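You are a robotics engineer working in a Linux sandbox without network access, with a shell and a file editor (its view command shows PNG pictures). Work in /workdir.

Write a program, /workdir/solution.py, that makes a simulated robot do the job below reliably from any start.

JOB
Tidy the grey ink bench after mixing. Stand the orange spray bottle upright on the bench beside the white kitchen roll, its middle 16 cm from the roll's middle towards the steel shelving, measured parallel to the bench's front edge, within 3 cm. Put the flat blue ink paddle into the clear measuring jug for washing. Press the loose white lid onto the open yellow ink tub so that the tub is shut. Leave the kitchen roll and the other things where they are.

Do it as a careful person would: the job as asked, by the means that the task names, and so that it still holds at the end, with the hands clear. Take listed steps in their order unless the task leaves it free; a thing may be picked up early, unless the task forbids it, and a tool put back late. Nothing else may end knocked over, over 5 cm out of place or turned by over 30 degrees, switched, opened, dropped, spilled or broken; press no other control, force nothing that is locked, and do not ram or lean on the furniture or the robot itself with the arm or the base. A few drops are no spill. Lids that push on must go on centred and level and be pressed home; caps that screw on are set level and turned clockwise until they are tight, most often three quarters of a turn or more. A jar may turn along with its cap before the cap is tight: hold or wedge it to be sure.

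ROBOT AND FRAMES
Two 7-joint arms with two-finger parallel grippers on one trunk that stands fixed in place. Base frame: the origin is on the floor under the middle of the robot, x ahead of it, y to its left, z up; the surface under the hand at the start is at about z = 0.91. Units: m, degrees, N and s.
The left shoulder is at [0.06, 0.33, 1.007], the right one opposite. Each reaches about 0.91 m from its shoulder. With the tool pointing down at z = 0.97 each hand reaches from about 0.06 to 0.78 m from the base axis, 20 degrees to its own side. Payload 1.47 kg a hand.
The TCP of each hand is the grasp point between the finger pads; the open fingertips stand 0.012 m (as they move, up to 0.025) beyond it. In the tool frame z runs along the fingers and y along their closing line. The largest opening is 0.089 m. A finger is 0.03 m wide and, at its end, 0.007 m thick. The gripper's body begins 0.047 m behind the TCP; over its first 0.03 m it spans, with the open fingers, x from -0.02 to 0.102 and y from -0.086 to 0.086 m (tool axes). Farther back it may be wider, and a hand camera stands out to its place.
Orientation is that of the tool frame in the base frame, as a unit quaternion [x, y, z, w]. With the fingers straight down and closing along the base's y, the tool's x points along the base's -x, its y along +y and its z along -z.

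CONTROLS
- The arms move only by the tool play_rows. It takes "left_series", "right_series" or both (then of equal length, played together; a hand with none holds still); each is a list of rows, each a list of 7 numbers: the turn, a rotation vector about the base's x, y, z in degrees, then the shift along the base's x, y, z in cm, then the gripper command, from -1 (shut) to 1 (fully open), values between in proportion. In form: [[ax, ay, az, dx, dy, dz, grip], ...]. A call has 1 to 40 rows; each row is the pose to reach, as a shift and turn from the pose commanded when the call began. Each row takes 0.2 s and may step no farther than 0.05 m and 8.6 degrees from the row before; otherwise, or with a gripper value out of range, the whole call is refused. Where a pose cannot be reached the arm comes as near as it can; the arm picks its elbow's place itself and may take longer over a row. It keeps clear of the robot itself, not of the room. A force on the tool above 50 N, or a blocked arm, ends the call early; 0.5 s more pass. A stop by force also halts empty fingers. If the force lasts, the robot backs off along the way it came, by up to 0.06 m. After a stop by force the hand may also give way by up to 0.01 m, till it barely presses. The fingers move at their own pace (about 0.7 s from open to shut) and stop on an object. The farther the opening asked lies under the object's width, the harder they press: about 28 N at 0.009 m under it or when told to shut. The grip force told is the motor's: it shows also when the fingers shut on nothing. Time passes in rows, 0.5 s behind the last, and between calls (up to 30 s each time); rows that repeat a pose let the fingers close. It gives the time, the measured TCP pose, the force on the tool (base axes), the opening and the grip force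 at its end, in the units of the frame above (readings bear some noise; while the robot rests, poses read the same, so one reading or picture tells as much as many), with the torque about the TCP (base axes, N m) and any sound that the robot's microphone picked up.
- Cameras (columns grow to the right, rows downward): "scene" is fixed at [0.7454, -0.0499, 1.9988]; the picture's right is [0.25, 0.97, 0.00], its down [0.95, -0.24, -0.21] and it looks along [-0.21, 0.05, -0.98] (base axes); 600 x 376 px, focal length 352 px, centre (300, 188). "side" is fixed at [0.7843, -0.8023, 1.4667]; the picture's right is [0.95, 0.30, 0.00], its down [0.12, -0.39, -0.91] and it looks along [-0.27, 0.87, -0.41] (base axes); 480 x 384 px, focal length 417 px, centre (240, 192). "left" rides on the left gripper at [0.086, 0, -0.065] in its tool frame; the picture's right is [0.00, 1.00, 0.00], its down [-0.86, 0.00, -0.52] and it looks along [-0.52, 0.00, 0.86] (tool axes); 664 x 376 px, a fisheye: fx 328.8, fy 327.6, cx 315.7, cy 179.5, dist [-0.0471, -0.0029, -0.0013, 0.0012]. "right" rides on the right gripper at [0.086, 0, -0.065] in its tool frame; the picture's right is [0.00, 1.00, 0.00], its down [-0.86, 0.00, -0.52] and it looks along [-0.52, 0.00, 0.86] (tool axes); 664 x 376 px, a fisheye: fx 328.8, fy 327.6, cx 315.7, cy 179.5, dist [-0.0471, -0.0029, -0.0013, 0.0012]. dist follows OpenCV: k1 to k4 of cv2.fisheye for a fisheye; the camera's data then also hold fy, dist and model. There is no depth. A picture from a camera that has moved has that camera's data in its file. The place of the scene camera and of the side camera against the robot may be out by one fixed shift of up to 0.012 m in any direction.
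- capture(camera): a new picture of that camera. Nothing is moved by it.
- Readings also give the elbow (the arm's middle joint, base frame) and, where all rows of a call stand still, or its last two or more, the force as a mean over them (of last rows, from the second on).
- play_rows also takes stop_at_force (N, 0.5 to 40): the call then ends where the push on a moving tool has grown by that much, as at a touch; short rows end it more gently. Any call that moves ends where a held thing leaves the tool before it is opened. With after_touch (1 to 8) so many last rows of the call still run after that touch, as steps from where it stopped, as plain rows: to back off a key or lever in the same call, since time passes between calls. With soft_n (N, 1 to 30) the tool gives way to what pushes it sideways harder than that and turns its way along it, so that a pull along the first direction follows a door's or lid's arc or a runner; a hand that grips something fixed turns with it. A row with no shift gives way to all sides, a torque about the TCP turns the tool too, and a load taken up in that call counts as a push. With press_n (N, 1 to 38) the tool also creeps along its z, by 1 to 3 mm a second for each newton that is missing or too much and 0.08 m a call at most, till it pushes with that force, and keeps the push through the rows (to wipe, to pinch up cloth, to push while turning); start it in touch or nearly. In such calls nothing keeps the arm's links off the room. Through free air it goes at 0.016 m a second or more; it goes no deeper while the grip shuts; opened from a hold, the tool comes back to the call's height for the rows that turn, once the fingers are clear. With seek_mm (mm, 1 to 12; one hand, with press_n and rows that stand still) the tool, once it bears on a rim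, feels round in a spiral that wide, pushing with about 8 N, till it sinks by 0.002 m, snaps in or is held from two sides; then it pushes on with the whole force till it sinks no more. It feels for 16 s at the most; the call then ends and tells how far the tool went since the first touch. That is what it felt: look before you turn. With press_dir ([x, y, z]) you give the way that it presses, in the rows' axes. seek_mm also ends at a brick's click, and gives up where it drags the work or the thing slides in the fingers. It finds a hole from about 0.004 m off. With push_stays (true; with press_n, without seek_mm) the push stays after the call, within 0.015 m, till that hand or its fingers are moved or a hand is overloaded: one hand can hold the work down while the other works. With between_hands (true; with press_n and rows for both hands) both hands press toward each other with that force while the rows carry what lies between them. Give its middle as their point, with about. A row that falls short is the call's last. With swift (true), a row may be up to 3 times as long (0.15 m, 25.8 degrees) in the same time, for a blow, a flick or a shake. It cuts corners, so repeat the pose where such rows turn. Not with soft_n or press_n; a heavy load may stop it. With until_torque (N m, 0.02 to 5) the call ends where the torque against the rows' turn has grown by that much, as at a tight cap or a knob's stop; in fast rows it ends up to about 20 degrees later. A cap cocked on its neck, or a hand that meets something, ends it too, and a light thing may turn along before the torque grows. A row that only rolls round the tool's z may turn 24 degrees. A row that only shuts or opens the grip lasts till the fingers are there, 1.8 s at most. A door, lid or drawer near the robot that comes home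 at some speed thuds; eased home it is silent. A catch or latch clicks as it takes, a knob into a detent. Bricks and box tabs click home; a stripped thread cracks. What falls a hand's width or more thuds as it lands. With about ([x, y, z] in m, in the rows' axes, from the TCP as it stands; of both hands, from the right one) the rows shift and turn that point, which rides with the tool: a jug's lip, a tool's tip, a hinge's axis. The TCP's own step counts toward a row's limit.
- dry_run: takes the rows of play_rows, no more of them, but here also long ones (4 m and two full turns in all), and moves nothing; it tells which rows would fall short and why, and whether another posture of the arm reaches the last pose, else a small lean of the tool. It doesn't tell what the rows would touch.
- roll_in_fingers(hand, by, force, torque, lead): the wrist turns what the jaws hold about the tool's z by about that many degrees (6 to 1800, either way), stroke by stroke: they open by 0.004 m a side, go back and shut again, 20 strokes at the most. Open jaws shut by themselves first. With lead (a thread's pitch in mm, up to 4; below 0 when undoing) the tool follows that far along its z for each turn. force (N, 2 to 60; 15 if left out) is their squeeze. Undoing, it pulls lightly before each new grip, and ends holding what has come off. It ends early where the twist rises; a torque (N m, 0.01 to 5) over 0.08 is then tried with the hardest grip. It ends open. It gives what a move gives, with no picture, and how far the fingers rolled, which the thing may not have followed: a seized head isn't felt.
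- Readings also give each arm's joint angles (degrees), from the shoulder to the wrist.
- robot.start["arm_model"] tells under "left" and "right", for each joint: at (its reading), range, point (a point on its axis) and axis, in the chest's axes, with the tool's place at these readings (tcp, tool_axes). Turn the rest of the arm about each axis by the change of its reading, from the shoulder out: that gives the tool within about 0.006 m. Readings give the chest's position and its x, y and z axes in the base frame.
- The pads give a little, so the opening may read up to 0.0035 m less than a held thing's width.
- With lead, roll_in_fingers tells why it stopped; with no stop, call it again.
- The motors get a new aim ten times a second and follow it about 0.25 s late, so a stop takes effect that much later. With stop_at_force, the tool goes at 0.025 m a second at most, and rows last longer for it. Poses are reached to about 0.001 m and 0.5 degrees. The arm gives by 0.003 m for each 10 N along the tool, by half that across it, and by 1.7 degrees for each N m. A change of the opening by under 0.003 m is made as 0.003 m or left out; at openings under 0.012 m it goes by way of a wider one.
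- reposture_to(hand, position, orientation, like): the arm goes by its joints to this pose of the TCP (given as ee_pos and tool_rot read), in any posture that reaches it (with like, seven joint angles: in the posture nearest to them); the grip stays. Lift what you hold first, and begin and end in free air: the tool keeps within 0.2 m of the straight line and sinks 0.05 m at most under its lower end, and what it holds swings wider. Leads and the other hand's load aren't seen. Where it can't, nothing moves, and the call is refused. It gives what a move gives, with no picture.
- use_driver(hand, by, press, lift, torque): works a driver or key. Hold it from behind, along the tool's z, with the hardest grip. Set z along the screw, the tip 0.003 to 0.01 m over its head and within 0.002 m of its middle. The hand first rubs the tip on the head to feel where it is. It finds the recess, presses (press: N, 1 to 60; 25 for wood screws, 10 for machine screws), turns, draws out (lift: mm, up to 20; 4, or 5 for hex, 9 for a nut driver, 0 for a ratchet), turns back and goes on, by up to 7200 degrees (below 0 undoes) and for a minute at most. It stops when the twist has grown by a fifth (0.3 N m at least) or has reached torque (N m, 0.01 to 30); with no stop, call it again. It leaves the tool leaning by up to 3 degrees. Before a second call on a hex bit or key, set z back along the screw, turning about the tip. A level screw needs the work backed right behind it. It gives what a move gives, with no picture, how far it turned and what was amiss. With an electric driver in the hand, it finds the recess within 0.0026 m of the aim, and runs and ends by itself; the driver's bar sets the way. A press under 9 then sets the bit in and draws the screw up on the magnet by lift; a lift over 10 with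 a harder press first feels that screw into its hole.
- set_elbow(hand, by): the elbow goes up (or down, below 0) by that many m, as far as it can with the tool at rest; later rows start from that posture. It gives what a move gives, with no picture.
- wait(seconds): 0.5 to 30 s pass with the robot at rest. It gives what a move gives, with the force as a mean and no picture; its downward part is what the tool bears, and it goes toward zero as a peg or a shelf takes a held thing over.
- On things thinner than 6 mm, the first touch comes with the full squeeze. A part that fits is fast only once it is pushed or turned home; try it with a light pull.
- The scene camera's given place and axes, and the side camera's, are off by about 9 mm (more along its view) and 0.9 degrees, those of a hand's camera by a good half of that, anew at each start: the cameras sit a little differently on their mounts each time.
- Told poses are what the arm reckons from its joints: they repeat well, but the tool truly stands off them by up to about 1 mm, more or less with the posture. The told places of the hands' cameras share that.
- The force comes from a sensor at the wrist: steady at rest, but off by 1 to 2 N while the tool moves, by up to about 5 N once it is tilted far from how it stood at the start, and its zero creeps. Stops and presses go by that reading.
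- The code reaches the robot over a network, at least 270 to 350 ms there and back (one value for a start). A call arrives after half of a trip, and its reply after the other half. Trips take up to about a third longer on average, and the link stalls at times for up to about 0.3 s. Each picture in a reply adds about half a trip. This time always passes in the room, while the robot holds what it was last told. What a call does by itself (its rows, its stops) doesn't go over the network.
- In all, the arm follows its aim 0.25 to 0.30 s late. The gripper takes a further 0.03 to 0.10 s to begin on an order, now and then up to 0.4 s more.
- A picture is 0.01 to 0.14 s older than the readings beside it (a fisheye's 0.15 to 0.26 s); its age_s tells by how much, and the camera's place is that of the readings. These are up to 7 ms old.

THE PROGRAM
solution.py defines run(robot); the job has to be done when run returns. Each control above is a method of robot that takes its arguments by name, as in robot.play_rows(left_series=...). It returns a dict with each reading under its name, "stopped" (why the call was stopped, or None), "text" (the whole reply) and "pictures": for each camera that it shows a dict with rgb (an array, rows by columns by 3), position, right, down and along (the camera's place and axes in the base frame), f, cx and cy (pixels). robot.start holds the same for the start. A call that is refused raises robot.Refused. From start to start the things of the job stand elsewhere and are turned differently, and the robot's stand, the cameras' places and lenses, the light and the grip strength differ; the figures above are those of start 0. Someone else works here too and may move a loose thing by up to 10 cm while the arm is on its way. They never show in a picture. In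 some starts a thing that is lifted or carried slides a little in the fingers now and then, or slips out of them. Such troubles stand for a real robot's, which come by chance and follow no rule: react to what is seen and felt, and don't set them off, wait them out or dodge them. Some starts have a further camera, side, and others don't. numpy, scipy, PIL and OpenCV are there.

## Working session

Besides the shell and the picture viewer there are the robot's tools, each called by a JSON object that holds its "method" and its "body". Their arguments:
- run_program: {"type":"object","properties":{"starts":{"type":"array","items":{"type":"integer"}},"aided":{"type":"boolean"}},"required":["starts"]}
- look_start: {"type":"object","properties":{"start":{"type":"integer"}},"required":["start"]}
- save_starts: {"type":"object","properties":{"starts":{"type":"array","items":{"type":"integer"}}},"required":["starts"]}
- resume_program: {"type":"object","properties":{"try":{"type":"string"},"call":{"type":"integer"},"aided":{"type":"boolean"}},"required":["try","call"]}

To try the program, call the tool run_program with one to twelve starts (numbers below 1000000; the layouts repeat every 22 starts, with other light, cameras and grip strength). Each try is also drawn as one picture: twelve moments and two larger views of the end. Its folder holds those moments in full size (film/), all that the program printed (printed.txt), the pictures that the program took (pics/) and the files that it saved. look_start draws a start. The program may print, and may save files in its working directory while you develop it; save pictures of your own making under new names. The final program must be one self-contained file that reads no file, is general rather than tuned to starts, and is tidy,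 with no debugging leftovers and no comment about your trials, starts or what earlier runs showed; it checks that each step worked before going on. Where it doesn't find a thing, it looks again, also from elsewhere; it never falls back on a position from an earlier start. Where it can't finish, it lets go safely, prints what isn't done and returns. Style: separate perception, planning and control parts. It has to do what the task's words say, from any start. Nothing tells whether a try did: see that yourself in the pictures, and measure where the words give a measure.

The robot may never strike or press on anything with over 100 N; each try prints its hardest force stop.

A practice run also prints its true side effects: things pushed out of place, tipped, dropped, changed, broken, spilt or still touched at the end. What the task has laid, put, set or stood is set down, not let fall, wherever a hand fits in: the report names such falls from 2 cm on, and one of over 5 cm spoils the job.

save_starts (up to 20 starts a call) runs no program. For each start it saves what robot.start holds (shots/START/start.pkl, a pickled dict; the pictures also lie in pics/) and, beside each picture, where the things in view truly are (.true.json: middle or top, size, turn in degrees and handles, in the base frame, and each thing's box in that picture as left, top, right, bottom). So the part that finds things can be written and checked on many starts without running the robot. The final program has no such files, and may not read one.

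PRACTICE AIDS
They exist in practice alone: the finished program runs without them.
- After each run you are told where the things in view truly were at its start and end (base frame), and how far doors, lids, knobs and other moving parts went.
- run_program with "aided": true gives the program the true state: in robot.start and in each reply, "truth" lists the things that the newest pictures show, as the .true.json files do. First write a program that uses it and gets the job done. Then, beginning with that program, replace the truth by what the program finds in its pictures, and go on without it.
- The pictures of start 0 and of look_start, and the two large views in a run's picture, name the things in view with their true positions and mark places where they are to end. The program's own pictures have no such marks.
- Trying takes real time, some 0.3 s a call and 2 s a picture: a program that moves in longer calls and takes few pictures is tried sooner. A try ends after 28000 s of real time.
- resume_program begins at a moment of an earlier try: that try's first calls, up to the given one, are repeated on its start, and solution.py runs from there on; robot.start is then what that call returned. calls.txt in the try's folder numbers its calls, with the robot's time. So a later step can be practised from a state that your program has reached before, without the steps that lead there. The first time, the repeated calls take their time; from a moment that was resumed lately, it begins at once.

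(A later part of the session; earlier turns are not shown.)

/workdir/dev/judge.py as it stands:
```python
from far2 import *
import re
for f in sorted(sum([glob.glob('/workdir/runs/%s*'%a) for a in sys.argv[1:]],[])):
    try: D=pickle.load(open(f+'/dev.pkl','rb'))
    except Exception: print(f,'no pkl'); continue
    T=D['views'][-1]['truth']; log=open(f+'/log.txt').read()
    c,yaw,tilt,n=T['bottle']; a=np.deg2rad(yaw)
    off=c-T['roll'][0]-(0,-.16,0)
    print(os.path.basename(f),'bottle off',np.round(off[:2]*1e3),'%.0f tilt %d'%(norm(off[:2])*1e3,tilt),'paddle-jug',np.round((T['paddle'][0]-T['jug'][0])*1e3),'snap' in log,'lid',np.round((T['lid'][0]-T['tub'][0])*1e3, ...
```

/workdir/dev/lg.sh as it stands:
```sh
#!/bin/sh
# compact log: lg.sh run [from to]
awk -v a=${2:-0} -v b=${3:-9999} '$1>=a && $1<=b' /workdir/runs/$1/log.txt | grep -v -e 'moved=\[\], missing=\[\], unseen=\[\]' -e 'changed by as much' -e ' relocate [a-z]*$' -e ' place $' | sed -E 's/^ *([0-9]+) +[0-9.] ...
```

{"method": "run_program", "body": {"starts": [95,96,97,98,99,100,101,102,103,104,105,106], "aided": true}}

```text
start 95: the program ran to its end; ended at 779 s after 344 calls; force stops 0; side effects: none; picture: runs/044_start95/film.png
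truly, at the start (base frame, m): small spray bottle middle [0.767, 0.024, 0.932], turned 91.0 degrees; ink bench worktop top [0.588, 0.0, 0.91], turned -90.0 degrees; blue ink paddle middle [0.335, 0.094, 0.916], turned 90.0 degrees; measuring jug middle [0.821, -0.274, 0.982], turned 136.0 degrees; yellow ink tub middle [0.405, -0.223, 0.964], turned 172.0 degrees; yellow ink tub lid middle [0.45, 0.084, 0.915], turned 90.0 degrees; sponge middle [0.5, -0.42, 0.926]; scrubbing brush middle [0.609, 0.0, 0.952], turned 89.0 degrees
truly, at the end (base frame, m): small spray bottle middle [0.599, 0.2, 1.022], turned 89.0 degrees; ink bench worktop top [0.588, 0.0, 0.91], turned -90.0 degrees; blue ink paddle middle [0.808, -0.271, 1.02], turned -28.0 degrees; measuring jug middle [0.821, -0.274, 0.982], turned 136.0 degrees; yellow ink tub middle [0.406, -0.229, 0.964], turned 173.0 degrees; yellow ink tub lid middle [0.406, -0.229, 1.016], turned 89.0 degrees; mixing cup middle [0.4, -0.55, 0.955], turned 90.0 degrees
truly, parts that move: kitchen scale tare button slides from 0 (shut) to 2 (open) mm: -0 at the start, -0 to -0 on the way, -0 at the end; small spray bottle trigger turns from 0 (shut) to 20 (open) degrees: -0 at the start, -0 to -0 on the way, -0 at the end; left ink bench cupboard door turns from 0 (shut) to 94 (open) degrees: 0 at the start, 0 to 0 on the way, 0 at the end
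Setback: the paddle has slipped out of the fingers.
Setback: a move was cut short: stopped in row 6 (right hand): the force on the tool changed by as much as was asked; the commanded pose now lies on the row's line, as far along as the tool got.
The bench is tidy.

start 96: the program ran to its end; ended at 890 s after 389 calls; force stops 0; side effects: none; picture: runs/044_start96/film.png
truly, at the start (base frame, m): small spray bottle middle [0.767, 0.135, 0.932], turned 91.0 degrees; ink bench worktop top [0.588, 0.05, 0.91], turned -90.0 degrees; blue ink paddle middle [0.334, 0.265, 0.916], turned 83.0 degrees; measuring jug middle [0.818, -0.021, 0.982], turned -34.0 degrees; yellow ink tub middle [0.356, -0.02, 0.964], turned 56.0 degrees; yellow ink tub lid middle [0.45, 0.195, 0.915], turned 90.0 degrees; scrubbing brush middle [0.609, 0.112, 0.952], turned 89.0 degrees; kitchen roll middle [0.6, 0.44, 1.025], turned 90.0 degrees
truly, at the end (base frame, m): small spray bottle middle [0.601, 0.275, 1.022], turned 89.0 degrees; ink bench worktop top [0.588, 0.05, 0.91], turned -90.0 degrees; blue ink paddle middle [0.778, -0.011, 1.02], turned 0.0 degrees; measuring jug middle [0.818, -0.021, 0.982], turned -34.0 degrees; yellow ink tub middle [0.356, -0.027, 0.964], turned 56.0 degrees; mixing cup middle [0.4, -0.5, 0.955], turned 90.0 degrees
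truly, parts that move: kitchen scale tare button slides from 0 (shut) to 2 (open) mm: -0 at the start, -0 to -0 on the way, -0 at the end; small spray bottle trigger turns from 0 (shut) to 20 (open) degrees: -0 at the start, -0 to -0 on the way, -0 at the end; top ink bench drawer slides from 0 (shut) to 475 (open) mm: 0 at the start, 0 to 0 on the way, 0 at the end; second ink bench drawer slides from 0 (shut) to 475 (open) mm: 0 at the start, 0 to 0 on the way, 0 at the end
Setback: the bottle has slipped out of the fingers.
Setback: the bottle has slipped out of the fingers.
Setback: the bottle has shifted in the fingers.
Setback: the paddle has slipped out of the fingers.
The bench is tidy.

start 97: the program ran to its end; ended at 774 s after 336 calls; force stops 0; side effects: none; picture: runs/044_start97/film.png
truly, at the start (base frame, m): small spray bottle middle [0.867, 0.077, 0.932], turned 91.0 degrees; ink bench worktop top [0.688, 0.05, 0.91], turned -90.0 degrees; blue ink paddle middle [0.52, 0.365, 0.916], turned -81.0 degrees; measuring jug middle [0.709, -0.194, 0.982], turned -42.0 degrees; yellow ink tub middle [0.482, -0.14, 0.964], turned -15.0 degrees; yellow ink tub lid middle [0.55, 0.137, 0.915], turned 90.0 degrees
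truly, at the end (base frame, m): small spray bottle middle [0.674, 0.248, 1.022], turned 92.0 degrees; ink bench worktop top [0.688, 0.05, 0.91], turned -90.0 degrees; blue ink paddle middle [0.684, -0.207, 1.02], turned 59.0 degrees; measuring jug middle [0.709, -0.194, 0.982], turned -42.0 degrees; yellow ink tub middle [0.479, -0.147, 0.964], turned -15.0 degrees
truly, parts that move: small spray bottle trigger turns from 0 (shut) to 20 (open) degrees: -0 at the start, -0 to -0 on the way, -0 at the end; top ink bench drawer slides from 0 (shut) to 475 (open) mm: 0 at the start, 0 to 0 on the way, 0 at the end; kitchen scale tare button slides from 0 (shut) to 2 (open) mm: -0 at the start, -0 to -0 on the way, -0 at the end; left ink bench cupboard door turns from 0 (shut) to 94 (open) degrees: 0 at the start, 0 to 0 on the way, 0 at the end; second ink bench drawer slides from 0 (shut) to 475 (open) mm: 0 at the start, 0 to 0 on the way, 0 at the end
Setback: the paddle has shifted in the fingers.
Setback: the paddle has slipped out of the fingers.
Setback: the paddle has shifted in the fingers.
The bench is tidy.

start 98: the program ran to its end; ended at 891 s after 399 calls; force stops 0; side effects: none; picture: runs/044_start98/film.png
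truly, at the start (base frame, m): small spray bottle middle [0.816, -0.053, 0.932], turned 81.0 degrees; ink bench worktop top [0.638, 0.05, 0.91], turned -90.0 degrees; blue ink paddle middle [0.373, 0.245, 0.916], turned -77.0 degrees; measuring jug middle [0.82, -0.182, 0.982], turned 60.0 degrees; yellow ink tub middle [0.47, -0.11, 0.964], turned 90.0 degrees; yellow ink tub lid middle [0.5, 0.02, 0.915], turned 90.0 degrees; kitchen roll middle [0.63, 0.295, 1.025], turned 90.0 degrees; scrubbing brush middle [0.659, -0.064, 0.952], turned 89.0 degrees; sponge middle [0.55, -0.37, 0.926]
truly, at the end (base frame, m): small spray bottle middle [0.629, 0.13, 1.022], turned 90.0 degrees; ink bench worktop top [0.638, 0.05, 0.91], turned -90.0 degrees; blue ink paddle middle [0.796, -0.221, 1.018], turned 47.0 degrees; measuring jug middle [0.82, -0.182, 0.982], turned 60.0 degrees; yellow ink tub middle [0.472, -0.113, 0.964], turned 92.0 degrees; mixing cup middle [0.45, -0.5, 0.955], turned 90.0 degrees
truly, parts that move: kitchen scale tare button slides from 0 (shut) to 2 (open) mm: -0 at the start, -0 to -0 on the way, -0 at the end; small spray bottle trigger turns from 0 (shut) to 20 (open) degrees: -0 at the start, -0 to -0 on the way, -0 at the end; top ink bench drawer slides from 0 (shut) to 475 (open) mm: 0 at the start, 0 to 0 on the way, 0 at the end; second ink bench drawer slides from 0 (shut) to 475 (open) mm: 0 at the start, 0 to 0 on the way, 0 at the end; left ink bench cupboard door turns from 0 (shut) to 94 (open) degrees: 0 at the start, 0 to 0 on the way, 0 at the end
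Setback: the paddle has slipped out of the fingers.
Setback: the paddle has shifted in the fingers.
Setback: the paddle has slipped out of the fingers.
Setback: the paddle has shifted in the fingers.
Setback: the paddle has shifted in the fingers.
Setback: the paddle is not where it was.
The bench is tidy.

start 99: the program ran to its end; ended at 523 s after 235 calls; force stops 0; side effects: none; picture: runs/044_start99/film.png
truly, at the start (base frame, m): small spray bottle middle [0.817, 0.072, 0.932], turned 91.0 degrees; ink bench worktop top [0.638, 0.0, 0.91], turned -90.0 degrees; blue ink paddle middle [0.363, 0.202, 0.916], turned 83.0 degrees; measuring jug middle [0.839, -0.224, 0.982], turned -122.0 degrees; yellow ink tub middle [0.438, -0.07, 0.964], turned 27.0 degrees
truly, at the end (base frame, m): small spray bottle middle [0.663, 0.317, 1.022], turned 165.0 degrees; ink bench worktop top [0.638, 0.0, 0.91], turned -90.0 degrees; blue ink paddle middle [0.827, -0.194, 1.02], turned -43.0 degrees; measuring jug middle [0.839, -0.224, 0.982], turned -122.0 degrees; yellow ink tub middle [0.438, -0.075, 0.964], turned 27.0 degrees; mixing cup middle [0.45, -0.55, 0.955], turned 90.0 degrees
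truly, parts that move: kitchen scale tare button slides from 0 (shut) to 2 (open) mm: -0 at the start, -0 to -0 on the way, -0 at the end; small spray bottle trigger turns from 0 (shut) to 20 (open) degrees: -0 at the start, -0 to -0 on the way, -0 at the end; top ink bench drawer slides from 0 (shut) to 475 (open) mm: 0 at the start, 0 to 0 on the way, 0 at the end; second ink bench drawer slides from 0 (shut) to 475 (open) mm: 0 at the start, 0 to 0 on the way, 0 at the end; third ink bench drawer slides from 0 (shut) to 475 (open) mm: 0 at the start, 0 to 0 on the way, 0 at the end
The bench is tidy.

start 100: the program ran to its end; ended at 539 s after 233 calls; force stops 0; side effects: none; picture: runs/044_start100/film.png
truly, at the start (base frame, m): small spray bottle middle [0.817, 0.143, 0.932], turned 91.0 degrees; ink bench worktop top [0.638, 0.1, 0.91], turned -90.0 degrees; blue ink paddle middle [0.385, 0.213, 0.916], turned 90.0 degrees; measuring jug middle [0.57, -0.122, 0.982], turned -3.0 degrees; yellow ink tub middle [0.375, -0.038, 0.964], turned 175.0 degrees; yellow ink tub lid middle [0.5, 0.203, 0.915], turned 90.0 degrees
truly, at the end (base frame, m): small spray bottle middle [0.634, 0.333, 1.022], turned 91.0 degrees; ink bench worktop top [0.638, 0.1, 0.91], turned -90.0 degrees; blue ink paddle middle [0.58, -0.12, 1.021], turned -179.0 degrees; measuring jug middle [0.57, -0.122, 0.982], turned -3.0 degrees; yellow ink tub middle [0.375, -0.045, 0.964], turned 176.0 degrees; mixing cup middle [0.45, -0.45, 0.955], turned 90.0 degrees
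truly, parts that move: kitchen scale tare button slides from 0 (shut) to 2 (open) mm: -0 at the start, -0 to -0 on the way, -0 at the end; small spray bottle trigger turns from 0 (shut) to 20 (open) degrees: -0 at the start, -0 to -0 on the way, -0 at the end; top ink bench drawer slides from 0 (shut) to 475 (open) mm: 0 at the start, 0 to 0 on the way, 0 at the end; second ink bench drawer slides from 0 (shut) to 475 (open) mm: 0 at the start, 0 to 0 on the way, 0 at the end; left ink bench cupboard door turns from 0 (shut) to 94 (open) degrees: 0 at the start, 0 to 0 on the way, 0 at the end
The bench is tidy.

start 101: the program ran to its end; ended at 1653 s after 749 calls; force stops 0; side effects: none; picture: runs/044_start101/film.png
truly, at the start (base frame, m): small spray bottle middle [0.817, 0.093, 0.932], turned 91.0 degrees; ink bench worktop top [0.638, 0.05, 0.91], turned -90.0 degrees; blue ink paddle middle [0.477, 0.346, 0.916], turned -179.0 degrees; measuring jug middle [0.762, -0.132, 0.982], turned 88.0 degrees; yellow ink tub middle [0.514, -0.105, 0.964], turned -113.0 degrees; yellow ink tub lid middle [0.5, 0.153, 0.915], turned 90.0 degrees
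truly, at the end (base frame, m): small spray bottle middle [0.649, 0.377, 1.022], turned 166.0 degrees; ink bench worktop top [0.638, 0.05, 0.91], turned -90.0 degrees; blue ink paddle middle [0.756, -0.121, 1.02], turned -79.0 degrees; measuring jug middle [0.762, -0.132, 0.982], turned 88.0 degrees; yellow ink tub middle [0.509, -0.112, 0.964], turned -115.0 degrees; mixing cup middle [0.45, -0.5, 0.955], turned 90.0 degrees
truly, parts that move: kitchen scale tare button slides from 0 (shut) to 2 (open) mm: -0 at the start, -0 to -0 on the way, -0 at the end; small spray bottle trigger turns from 0 (shut) to 20 (open) degrees: -0 at the start, -0 to -0 on the way, -0 at the end; top ink bench drawer slides from 0 (shut) to 475 (open) mm: 0 at the start, 0 to 0 on the way, 0 at the end; second ink bench drawer slides from 0 (shut) to 475 (open) mm: 0 at the start, 0 to 0 on the way, 0 at the end; left ink bench cupboard door turns from 0 (shut) to 94 (open) degrees: 0 at the start, 0 to 0 on the way, 0 at the end
Setback: the bottle has slipped out of the fingers.
Setback: neither hand can take the bottle.
Setback: there is no free way for the left hand.
Setback: there is no free way for the left hand.
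Setback: the bottle has slipped out of the fingers.
Setback: the bottle has slipped out of the fingers.
Setback: the bottle has slipped out of the fingers.
Setback: the bottle has slipped out of the fingers.
Setback: the bottle has slipped out of the fingers.
Setback: the bottle is nowhere to be seen.
Setback: the bottle is nowhere to be seen.
Setback: the paddle has slipped out of the fingers.
Setback: a move was cut short: stopped in row 6 (left hand): the force on the tool changed by as much as was asked; the commanded pose now lies on the row's line, as far along as the tool got.
The bench is tidy.

start 102: the program ran to its end; ended at 900 s after 390 calls; force stops 0; side effects: none; picture: runs/044_start102/film.png
truly, at the start (base frame, m): small spray bottle middle [0.79, 0.165, 0.932], turned 159.0 degrees; ink bench worktop top [0.588, 0.05, 0.91], turned -90.0 degrees; blue ink paddle middle [0.386, 0.438, 0.916], turned 96.0 degrees; measuring jug middle [0.837, 0.051, 0.982], turned 105.0 degrees; yellow ink tub middle [0.336, -0.056, 0.964], turned -107.0 degrees; scrubbing brush middle [0.609, 0.111, 0.952], turned 89.0 degrees; kitchen roll middle [0.574, 0.436, 1.025], turned 90.0 degrees; yellow ink tub lid middle [0.45, 0.194, 0.915], turned 90.0 degrees
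truly, at the end (base frame, m): small spray bottle middle [0.579, 0.275, 1.022], turned 152.0 degrees; ink bench worktop top [0.588, 0.05, 0.91], turned -90.0 degrees; blue ink paddle middle [0.817, 0.024, 1.02], turned 28.0 degrees; measuring jug middle [0.837, 0.051, 0.982], turned 105.0 degrees; yellow ink tub middle [0.338, -0.062, 0.964], turned -108.0 degrees; mixing cup middle [0.4, -0.5, 0.955], turned 90.0 degrees; kitchen roll middle [0.574, 0.436, 1.025], turned 90.0 degrees
truly, parts that move: kitchen scale tare button slides from 0 (shut) to 2 (open) mm: -0 at the start, -0 to -0 on the way, -0 at the end; small spray bottle trigger turns from 0 (shut) to 20 (open) degrees: -0 at the start, -0 to -0 on the way, -0 at the end; top ink bench drawer slides from 0 (shut) to 475 (open) mm: 0 at the start, 0 to 0 on the way, 0 at the end; second ink bench drawer slides from 0 (shut) to 475 (open) mm: 0 at the start, 0 to 0 on the way, 0 at the end
Setback: the bottle has slipped out of the fingers.
Setback: the bottle has slipped out of the fingers.
The bench is tidy.

start 103: the program ran to its end; ended at 699 s after 307 calls; force stops 0; side effects: none; picture: runs/044_start103/film.png
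truly, at the start (base frame, m): small spray bottle middle [0.817, 0.171, 0.932], turned 91.0 degrees; ink bench worktop top [0.638, 0.1, 0.91], turned -90.0 degrees; blue ink paddle middle [0.385, 0.241, 0.916], turned 90.0 degrees; measuring jug middle [0.478, -0.157, 0.982], turned 105.0 degrees; yellow ink tub middle [0.506, 0.08, 0.964], turned 170.0 degrees; yellow ink tub lid middle [0.5, 0.231, 0.915], turned 90.0 degrees
truly, at the end (base frame, m): small spray bottle middle [0.642, 0.376, 1.022], turned 90.0 degrees; ink bench worktop top [0.638, 0.1, 0.91], turned -90.0 degrees; blue ink paddle middle [0.504, -0.182, 1.021], turned 155.0 degrees; measuring jug middle [0.478, -0.157, 0.982], turned 105.0 degrees; yellow ink tub middle [0.504, 0.072, 0.964], turned 170.0 degrees; mixing cup middle [0.45, -0.45, 0.955], turned 90.0 degrees; small spray bottle trigger middle [0.642, 0.345, 1.09], turned to -0.0 degrees (shut 0.0, open 20.0)
truly, parts that move: kitchen scale tare button slides from 0 (shut) to 2 (open) mm: -0 at the start, -0 to -0 on the way, -0 at the end; small spray bottle trigger turns from 0 (shut) to 20 (open) degrees: -0 at the start, -0 to -0 on the way, -0 at the end; top ink bench drawer slides from 0 (shut) to 475 (open) mm: 0 at the start, 0 to 0 on the way, 0 at the end; second ink bench drawer slides from 0 (shut) to 475 (open) mm: 0 at the start, 0 to 0 on the way, 0 at the end; third ink bench drawer slides from 0 (shut) to 475 (open) mm: 0 at the start, 0 to 0 on the way, 0 at the end; left ink bench cupboard door turns from 0 (shut) to 94 (open) degrees: 0 at the start, 0 to 0 on the way, 0 at the end
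Setback: the bottle has slipped out of the fingers.
Setback: the paddle is no longer before the fingers.
The bench is tidy.

start 104: the program ran to its end; ended at 849 s after 357 calls; force stops 0; side effects: none; picture: runs/044_start104/film.png
truly, at the start (base frame, m): small spray bottle middle [0.867, 0.11, 0.932], turned 91.0 degrees; ink bench worktop top [0.688, 0.1, 0.91], turned -90.0 degrees; blue ink paddle middle [0.514, 0.382, 0.916], turned 63.0 degrees; measuring jug middle [0.849, -0.153, 0.982], turned 70.0 degrees; yellow ink tub middle [0.525, -0.152, 0.964], turned 33.0 degrees
truly, at the end (base frame, m): small spray bottle middle [0.698, 0.37, 1.022], turned 165.0 degrees; ink bench worktop top [0.688, 0.1, 0.91], turned -90.0 degrees; blue ink paddle middle [0.821, -0.153, 1.02], turned -26.0 degrees; measuring jug middle [0.849, -0.153, 0.982], turned 70.0 degrees; yellow ink tub middle [0.528, -0.156, 0.964], turned 35.0 degrees
truly, parts that move: small spray bottle trigger turns from 0 (shut) to 20 (open) degrees: -0 at the start, -0 to -0 on the way, -0 at the end; kitchen scale tare button slides from 0 (shut) to 2 (open) mm: -0 at the start, -0 to -0 on the way, -0 at the end; top ink bench drawer slides from 0 (shut) to 475 (open) mm: 0 at the start, 0 to 0 on the way, 0 at the end; second ink bench drawer slides from 0 (shut) to 475 (open) mm: 0 at the start, 0 to 0 on the way, 0 at the end; left ink bench cupboard door turns from 0 (shut) to 94 (open) degrees: 0 at the start, 0 to 0 on the way, 0 at the end
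Setback: the paddle has slipped out of the fingers.
Setback: the paddle has slipped out of the fingers.
Setback: the paddle has slipped out of the fingers.
Setback: the paddle has slipped out of the fingers.
The bench is tidy.

start 105: the program ran to its end; ended at 614 s after 254 calls; force stops 0; side effects: none; picture: runs/044_start105/film.png
truly, at the start (base frame, m): small spray bottle middle [0.767, 0.132, 0.932], turned 91.0 degrees; ink bench worktop top [0.588, 0.05, 0.91], turned -90.0 degrees; blue ink paddle middle [0.335, 0.202, 0.916], turned 90.0 degrees; measuring jug middle [0.767, -0.203, 0.982], turned -81.0 degrees; yellow ink tub middle [0.327, -0.138, 0.964], turned 94.0 degrees; yellow ink tub lid middle [0.45, 0.192, 0.915], turned 90.0 degrees
truly, at the end (base frame, m): small spray bottle middle [0.609, 0.381, 1.022], turned -180.0 degrees; ink bench worktop top [0.588, 0.05, 0.91], turned -90.0 degrees; blue ink paddle middle [0.747, -0.168, 1.019], turned -46.0 degrees; measuring jug middle [0.767, -0.203, 0.982], turned -81.0 degrees; yellow ink tub middle [0.329, -0.144, 0.964], turned 96.0 degrees; mixing cup middle [0.4, -0.5, 0.955], turned 90.0 degrees; small spray bottle trigger middle [0.64, 0.381, 1.09], turned to -0.0 degrees (shut 0.0, open 20.0)
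truly, parts that move: kitchen scale tare button slides from 0 (shut) to 2 (open) mm: -0 at the start, -0 to -0 on the way, -0 at the end; small spray bottle trigger turns from 0 (shut) to 20 (open) degrees: -0 at the start, -0 to -0 on the way, -0 at the end
Setback: the paddle is no longer before the fingers.
The bench is tidy.

start 106: the program ran to its end; ended at 694 s after 301 calls; force stops 0; side effects: none; picture: runs/044_start106/film.png
truly, at the start (base frame, m): small spray bottle middle [0.867, 0.107, 0.932], turned 91.0 degrees; ink bench worktop top [0.688, 0.05, 0.91], turned -90.0 degrees; blue ink paddle middle [0.409, 0.306, 0.916], turned -81.0 degrees; measuring jug middle [0.827, -0.134, 0.982], turned -82.0 degrees; yellow ink tub middle [0.483, -0.065, 0.964], turned 31.0 degrees
truly, at the end (base frame, m): small spray bottle middle [0.711, 0.239, 1.022], turned 136.0 degrees; ink bench worktop top [0.688, 0.05, 0.91], turned -90.0 degrees; blue ink paddle middle [0.801, -0.108, 1.02], turned -27.0 degrees; measuring jug middle [0.827, -0.134, 0.982], turned -82.0 degrees; yellow ink tub middle [0.481, -0.071, 0.964], turned 31.0 degrees
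truly, parts that move: small spray bottle trigger turns from 0 (shut) to 20 (open) degrees: -0 at the start, -0 to -0 on the way, -0 at the end; top ink bench drawer slides from 0 (shut) to 475 (open) mm: 0 at the start, 0 to 0 on the way, 0 at the end; second ink bench drawer slides from 0 (shut) to 475 (open) mm: 0 at the start, 0 to 0 on the way, 0 at the end; kitchen scale tare button slides from 0 (shut) to 2 (open) mm: -0 at the start, -0 to -0 on the way, -0 at the end; left ink bench cupboard door turns from 0 (shut) to 94 (open) degrees: 0 at the start, 0 to 0 on the way, 0 at the end
The bench is tidy.
```

```bash
cd /workdir/dev; python judge.py 044; cd ..; sh dev/lg.sh 044_start101 20 640 | grep -v -e ' carry ' -e ' m .* True' -e ' review ' | cut -c1-170 | head -120
```

```text
044_start100 bottle off [10. -6.] 12 tilt 0 paddle-jug [25.  1. 39.] True lid [ 0.  0. 52.]
044_start101 bottle off [-7. -0.] 7 tilt 0 paddle-jug [-5. 26. 38.] True lid [ 0.  0. 52.]
044_start102 bottle off [ 5. -1.] 5 tilt 0 paddle-jug [-24. -13.  38.] True lid [ 0.  0. 52.]
044_start103 bottle off [ 2. -5.] 5 tilt 0 paddle-jug [ 22. -11.  39.] True lid [ 0.  0. 52.]
044_start104 bottle off [ 3. -6.] 7 tilt 0 paddle-jug [-23.  14.  38.] True lid [ 0.  0. 52.]
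044_start105 bottle off [ 5. -0.] 5 tilt 0 paddle-jug [-18.  20.  37.] True lid [ 0.  0. 52.]
044_start106 bottle off [ 5. -4.] 6 tilt 0 paddle-jug [-24.  11.  38.] True lid [ 0.  0. 52.]
044_start95 bottle off [ 2. -7.] 7 tilt 0 paddle-jug [-24.  13.  38.] True lid [ 0.  0. 52.]
044_start96 bottle off [ 1. -5.] 5 tilt 0 paddle-jug [-28.   2.  38.] True lid [ 0.  0. 52.]
044_start97 bottle off [-2. -3.] 4 tilt 0 paddle-jug [-14. -23.  38.] True lid [ 0.  0. 52.]
044_start98 bottle off [-1. -5.] 5 tilt 0 paddle-jug [-16. -26.  36.] True lid [ 0.  0. 52.]
044_start99 bottle off [ 3. -8.] 9 tilt 0 paddle-jug [-20.  17.  38.] True lid [ 0.  0. 52.]
20 find bottle err[0.1,1.1,0.2] paddle err[-0.4,-0.7,-0.5] brush err[-1.7,-0.7,-0.5] tub err[0.3,0.9,-0.5] roll err[-0.8,-1.3,0.0] lid err[-1.1,-1.1,-0.2] jug err[-2.1,-0
20 pick bottle
20  plan left c30.6 (.085 .000 .003) tilt25.0 cam+1 
30  grip left .0788 
34 seen bottle (.085 -.001 .003) tilt25.1 cam+1 was (.085 -.000 .002) tilt25.2 cam+1 cert 0.99 err[-0.5,0.2,0.4] w.0788 tt 95 
38  seen bottle (.085 -.001 .003) tilt25.4 cam+1 was (.085 -.001 .003) tilt25.1 cam+1 cert 0.96 err[-0.2,-0.0,0.2] w.0788 tt 107 
42  seen bottle (.085 -.001 .003) tilt25.3 cam+1 was (.085 -.001 .003) tilt25.4 cam+1 cert 0.92 err[-0.9,0.4,-0.2] w.0788 tt 97 
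47  seen bottle (.085 -.000 .001) tilt25.3 cam+1 was (.085 -.001 .003) tilt25.3 cam+1 cert 0.96 err[-1.2,-1.0,-0.9] w.0788 tt 95 
47  lower (.702 .193 .942) yaw98 el-5
50   touch True dz -1.0 F[ 0.1  0.1 -4.2] [26,43,-24,65,-4,80,106] 
53   seen bottle (.085 .000 .002) tilt24.9 cam+1 was (.085 -.000 .001) tilt25.3 cam+1 cert 0.95 err[-1.2,-1.5,-1.1] w.0788 tt 95 
67 pick bottle
67  plan left c9.3 (.085 .000 .003) tilt-15.0 cam+1 
76  m bottle None 0.45 (.702 .190 .942) yaw98 el-5 err[-0.6,-3.5,0.2] 
77  grip left .0791 
81 seen bottle (.083 -.000 .003) tilt-15.8 cam+1 was (.085 -.000 .003) tilt-15.2 cam+1 cert 0.58 err[-0.8,-2.1,0.1] w.0791 tt 95 
85  seen bottle (.084 -.000 .004) tilt-14.3 cam+1 was (.083 -.000 .003) tilt-15.8 cam+1 cert 0.71 err[-0.9,-1.2,0.5] w.0791 tt 77 
89  seen bottle (.083 -.001 .002) tilt-16.3 cam+1 was (.084 -.000 .004) tilt-14.3 cam+1 cert None err[-0.4,-0.7,-0.7] w.0791 tt 35 
90     ! play_rows {'stopped': 'stopped in row 5 (left hand): the held thing left the tool
90  place SETBACK a move was cut short: stopped in row 5 (left hand): the held thing left the tool
98 find bottle MISSING 
98 tour 
118 find bottle err[-2.9,0.8,-0.8] 
122 pick bottle
122  plan SETBACK neither hand can take the bottle
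122  pick SETBACK neither hand can take the bottle
133 pick bottle
133  plan left c19.1 (.142 -.006 -.015) tilt20.0 cam+1 
144  grip left .0336 
148  relocate SETBACK there is no free way for the left hand
148 pick bottle
148  pick SETBACK there is no free way for the left hand
160 pick bottle
160  plan left c26.4 (.085 .000 .000) tilt30.0 cam+1 
171  grip left .0791 
172     ! play_rows {'stopped': 'stopped in row 6 (left hand): the held thing left the tool
176    joints off by 16 left [-1,-52,-22,105,13,84,-38] [15,-57,-24,105,1,83,-27]
180 find bottle err[-1.7,2.2,0.2] 
191 pick bottle
191  plan left c24.2 (.085 .000 .000) tilt30.0 cam+1 
202  grip left .0791 
203     ! play_rows {'stopped': 'stopped in row 6 (left hand): the held thing left the tool
211 find bottle err[-1.6,2.0,0.2] 
222 pick bottle
222  plan left c24.8 (.085 .000 .003) tilt30.0 cam+1 
233  grip left .0791 
237 seen bottle (.085 -.001 .003) tilt30.0 cam+1 was (.085 -.000 .003) tilt29.9 cam+1 cert 0.91 err[-1.1,-0.5,-0.0] w.0791 tt 95 
241  seen bottle (.085 -.001 .005) tilt31.1 cam+1 was (.085 -.001 .003) tilt30.0 cam+1 cert 0.88 err[-1.3,-0.7,1.2] w.0791 tt 95 
245  seen bottle (.085 -.001 .004) tilt30.5 cam+1 was (.085 -.001 .005) tilt31.1 cam+1 cert 0.88 err[-0.8,-1.4,1.0] w.0791 tt 95 
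250  seen bottle (.084 -.001 .002) tilt29.6 cam+1 was (.085 -.001 .004) tilt30.5 cam+1 cert 0.91 err[-1.0,-0.2,-1.2] w.0791 tt 95 
250  lower (.708 .209 .942) yaw80 el-5
253   touch True dz -1.2 F[-0.3  0.  -2.3] [25,44,-22,66,-10,72,92] 
256   seen bottle (.084 -.000 .002) tilt29.1 cam+1 was (.084 -.001 .002) tilt29.6 cam+1 cert 0.9 err[-1.7,-0.0,-0.6] w.0791 tt 95 
270 pick bottle
270  plan left c10.6 (.085 .000 .003) tilt-10.0 cam+1 
280  grip left .0791 
284 seen bottle (.083 .000 .002) tilt-11.7 cam+1 was (.084 .001 .003) tilt-10.4 cam+1 cert 0.8 err[-1.8,-0.9,-0.9] w.0791 tt 95 
285     ! play_rows {'stopped': 'stopped in row 13 (left hand): the held thing left the tool
285  place SETBACK a move was cut short: stopped in row 13 (left hand): the held thing left the tool
293 find bottle err[-3.3,0.9,0.2] 
304 pick bottle
304  plan left c5.4 (.145 -.006 -.015) tilt10.0 cam-1 
315  grip left .0329 
331 pick bottle
331  plan left c8.9 (.085 .000 .000) tilt-15.0 cam+1 
341  m bottle None 0.55 (.820 .201 .942) yaw120 el-5 err[-0.4,-3.5,0.2] 
342  grip left .0791 
346 seen bottle (.088 .008 -.031) tilt-23.9 cam+1 was (.085 .000 -.000) tilt-15.1 cam+1 cert 0.35 err[8.8,5.2,14.3] w.0791 tt 95 
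346 place LOOSE
347     ! play_rows {'stopped': 'stopped in row 1 (left hand): the held thing left the tool
347     joints off by 17 left [0,47,-3,50,20,74,114] [0,45,-3,59,30,61,131]
347  place SETBACK a move was cut short: stopped in row 1 (left hand): the held thing left the tool
355 find bottle err[-4.0,-0.2,-0.8] 
366 pick bottle
366  plan left c8.7 (.085 .000 .000) tilt-15.0 cam+1 
377  grip left .0791 
381 seen bottle (.085 .000 -.002) tilt-16.5 cam+1 was (.085 .000 -.000) tilt-15.0 cam+1 cert 0.2 err[-0.5,-2.3,-0.7] w.0791 tt 95 
385  seen bottle (.084 -.000 .001) tilt-14.3 cam+1 was (.085 .000 -.002) tilt-16.5 cam+1 cert 0.85 err[-1.0,-1.2,0.2] w.0791 tt 81 
386     ! play_rows {'stopped': 'stopped in row 11 (left hand): the held thing left the tool
386  place SETBACK a move was cut short: stopped in row 11 (left hand): the held thing left the tool
394 find bottle MISSING 
394 tour 
414 find bottle MISSING 
418 find bottle MISSING 
418 tour 
438 find bottle MISSING 
442 find bottle err[-3.6,1.1,-0.8] 
453 pick paddle
453  plan left c16.9 (-.107 .000 .025) tilt20.0 cam-1 
464  grip left .0220 
465     ! play_rows {'stopped': 'stopped in row 5 (left hand): the held thing left the tool
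473 find paddle err[-1.0,-0.4,-0.5] 
484 pick paddle
484  plan left c15.8 (-.091 .000 .025) tilt20.0 cam-1 
495  grip left .0220 
499 seen paddle (-.087 -.001 .022) tilt22.1 cam-1 was (-.091 -.001 .025) tilt20.0 cam-1 cert 0.45 err[-0.1,-1.5,-1.3] w.0220 tt 0 
503  seen paddle (-.088 -.002 .023) tilt21.3 cam-1 was (-.087 -.001 .022) tilt22.1 cam-1 cert 0.42 err[-1.2,-1.8,-0.8] w.0220 tt 35 
507  seen paddle (-.087 -.002 .025) tilt22.1 cam-1 was (-.088 -.002 .023) tilt21.3 cam-1 cert 0.41 err[-0.7,-3.6,0.2] w.0220 tt 82 
512  seen paddle (-.088 -.001 .022) tilt18.9 cam-1 was (-.087 -.002 .025) tilt22.1 cam-1 cert 0.9 err[-1.4,-1.4,1.6] w.0220 tt 112 
512  lower (.751 -.118 1.028) yaw-75 el-63
515   touch True dz -1.6 F[-0.3  0.   0.8] [0,45,27,74,100,56,-127] 
529 clamp (.499 .152 .910) yaw75 el0 (.514 -.104 .910) yaw75 el0 
529 bring 
546  deliver 
559   hook True 1 calls 6 borne -0.0 (.510 -.112 1.013) yaw75 el-0
576 press 
577  grip right .0000 
584  touch True dz -0.8 F[-0.21  0.28  1.38] [26,3,0,100,0,76,-4] 
585     ! play_rows {'heard': 'snap'}
585  press None [ .5074 -.1121  1.0451] F[-3.85 -1.71 17.26] 
602 pick bottle
602  plan left c6.3 (.145 -.008 -.014) tilt10.0 cam-1 
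624 pick bottle
624  plan left c6.4 (.145 -.008 -.014) tilt10.0 cam-1 
634  grip left .0325 
```

```bash
cd /workdir; ls; wc -l src/*.py; ls runs | tail -15; cat dev/build.sh
```

```text
__pycache__
dev
pics
runs
shots
solution.py
src
src_bak0
src_bak1
src_bak2
src_bak3
src_bak4
src_bak5
src_bak6
start0
   376 src/p0_geometry.py
   205 src/p1a_views.py
   264 src/p1b_find.py
   150 src/p1c_eyes.py
   259 src/p2a_paths.py
   327 src/p2b_places.py
   174 src/p2c_lid.py
   144 src/p3a_state.py
   562 src/p4_job.py
  2461 total
041_start91
042_start91
043_start91
044_start100
044_start101
044_start102
044_start103
044_start104
044_start105
044_start106
044_start95
044_start96
044_start97
044_start98
044_start99
#!/bin/sh
cd /workdir; cat src/p*.py > solution.py; [ "$1" = final ] || cat dev/tail.py >> solution.py; python -m py_compile solution.py && wc -l solution.py
```

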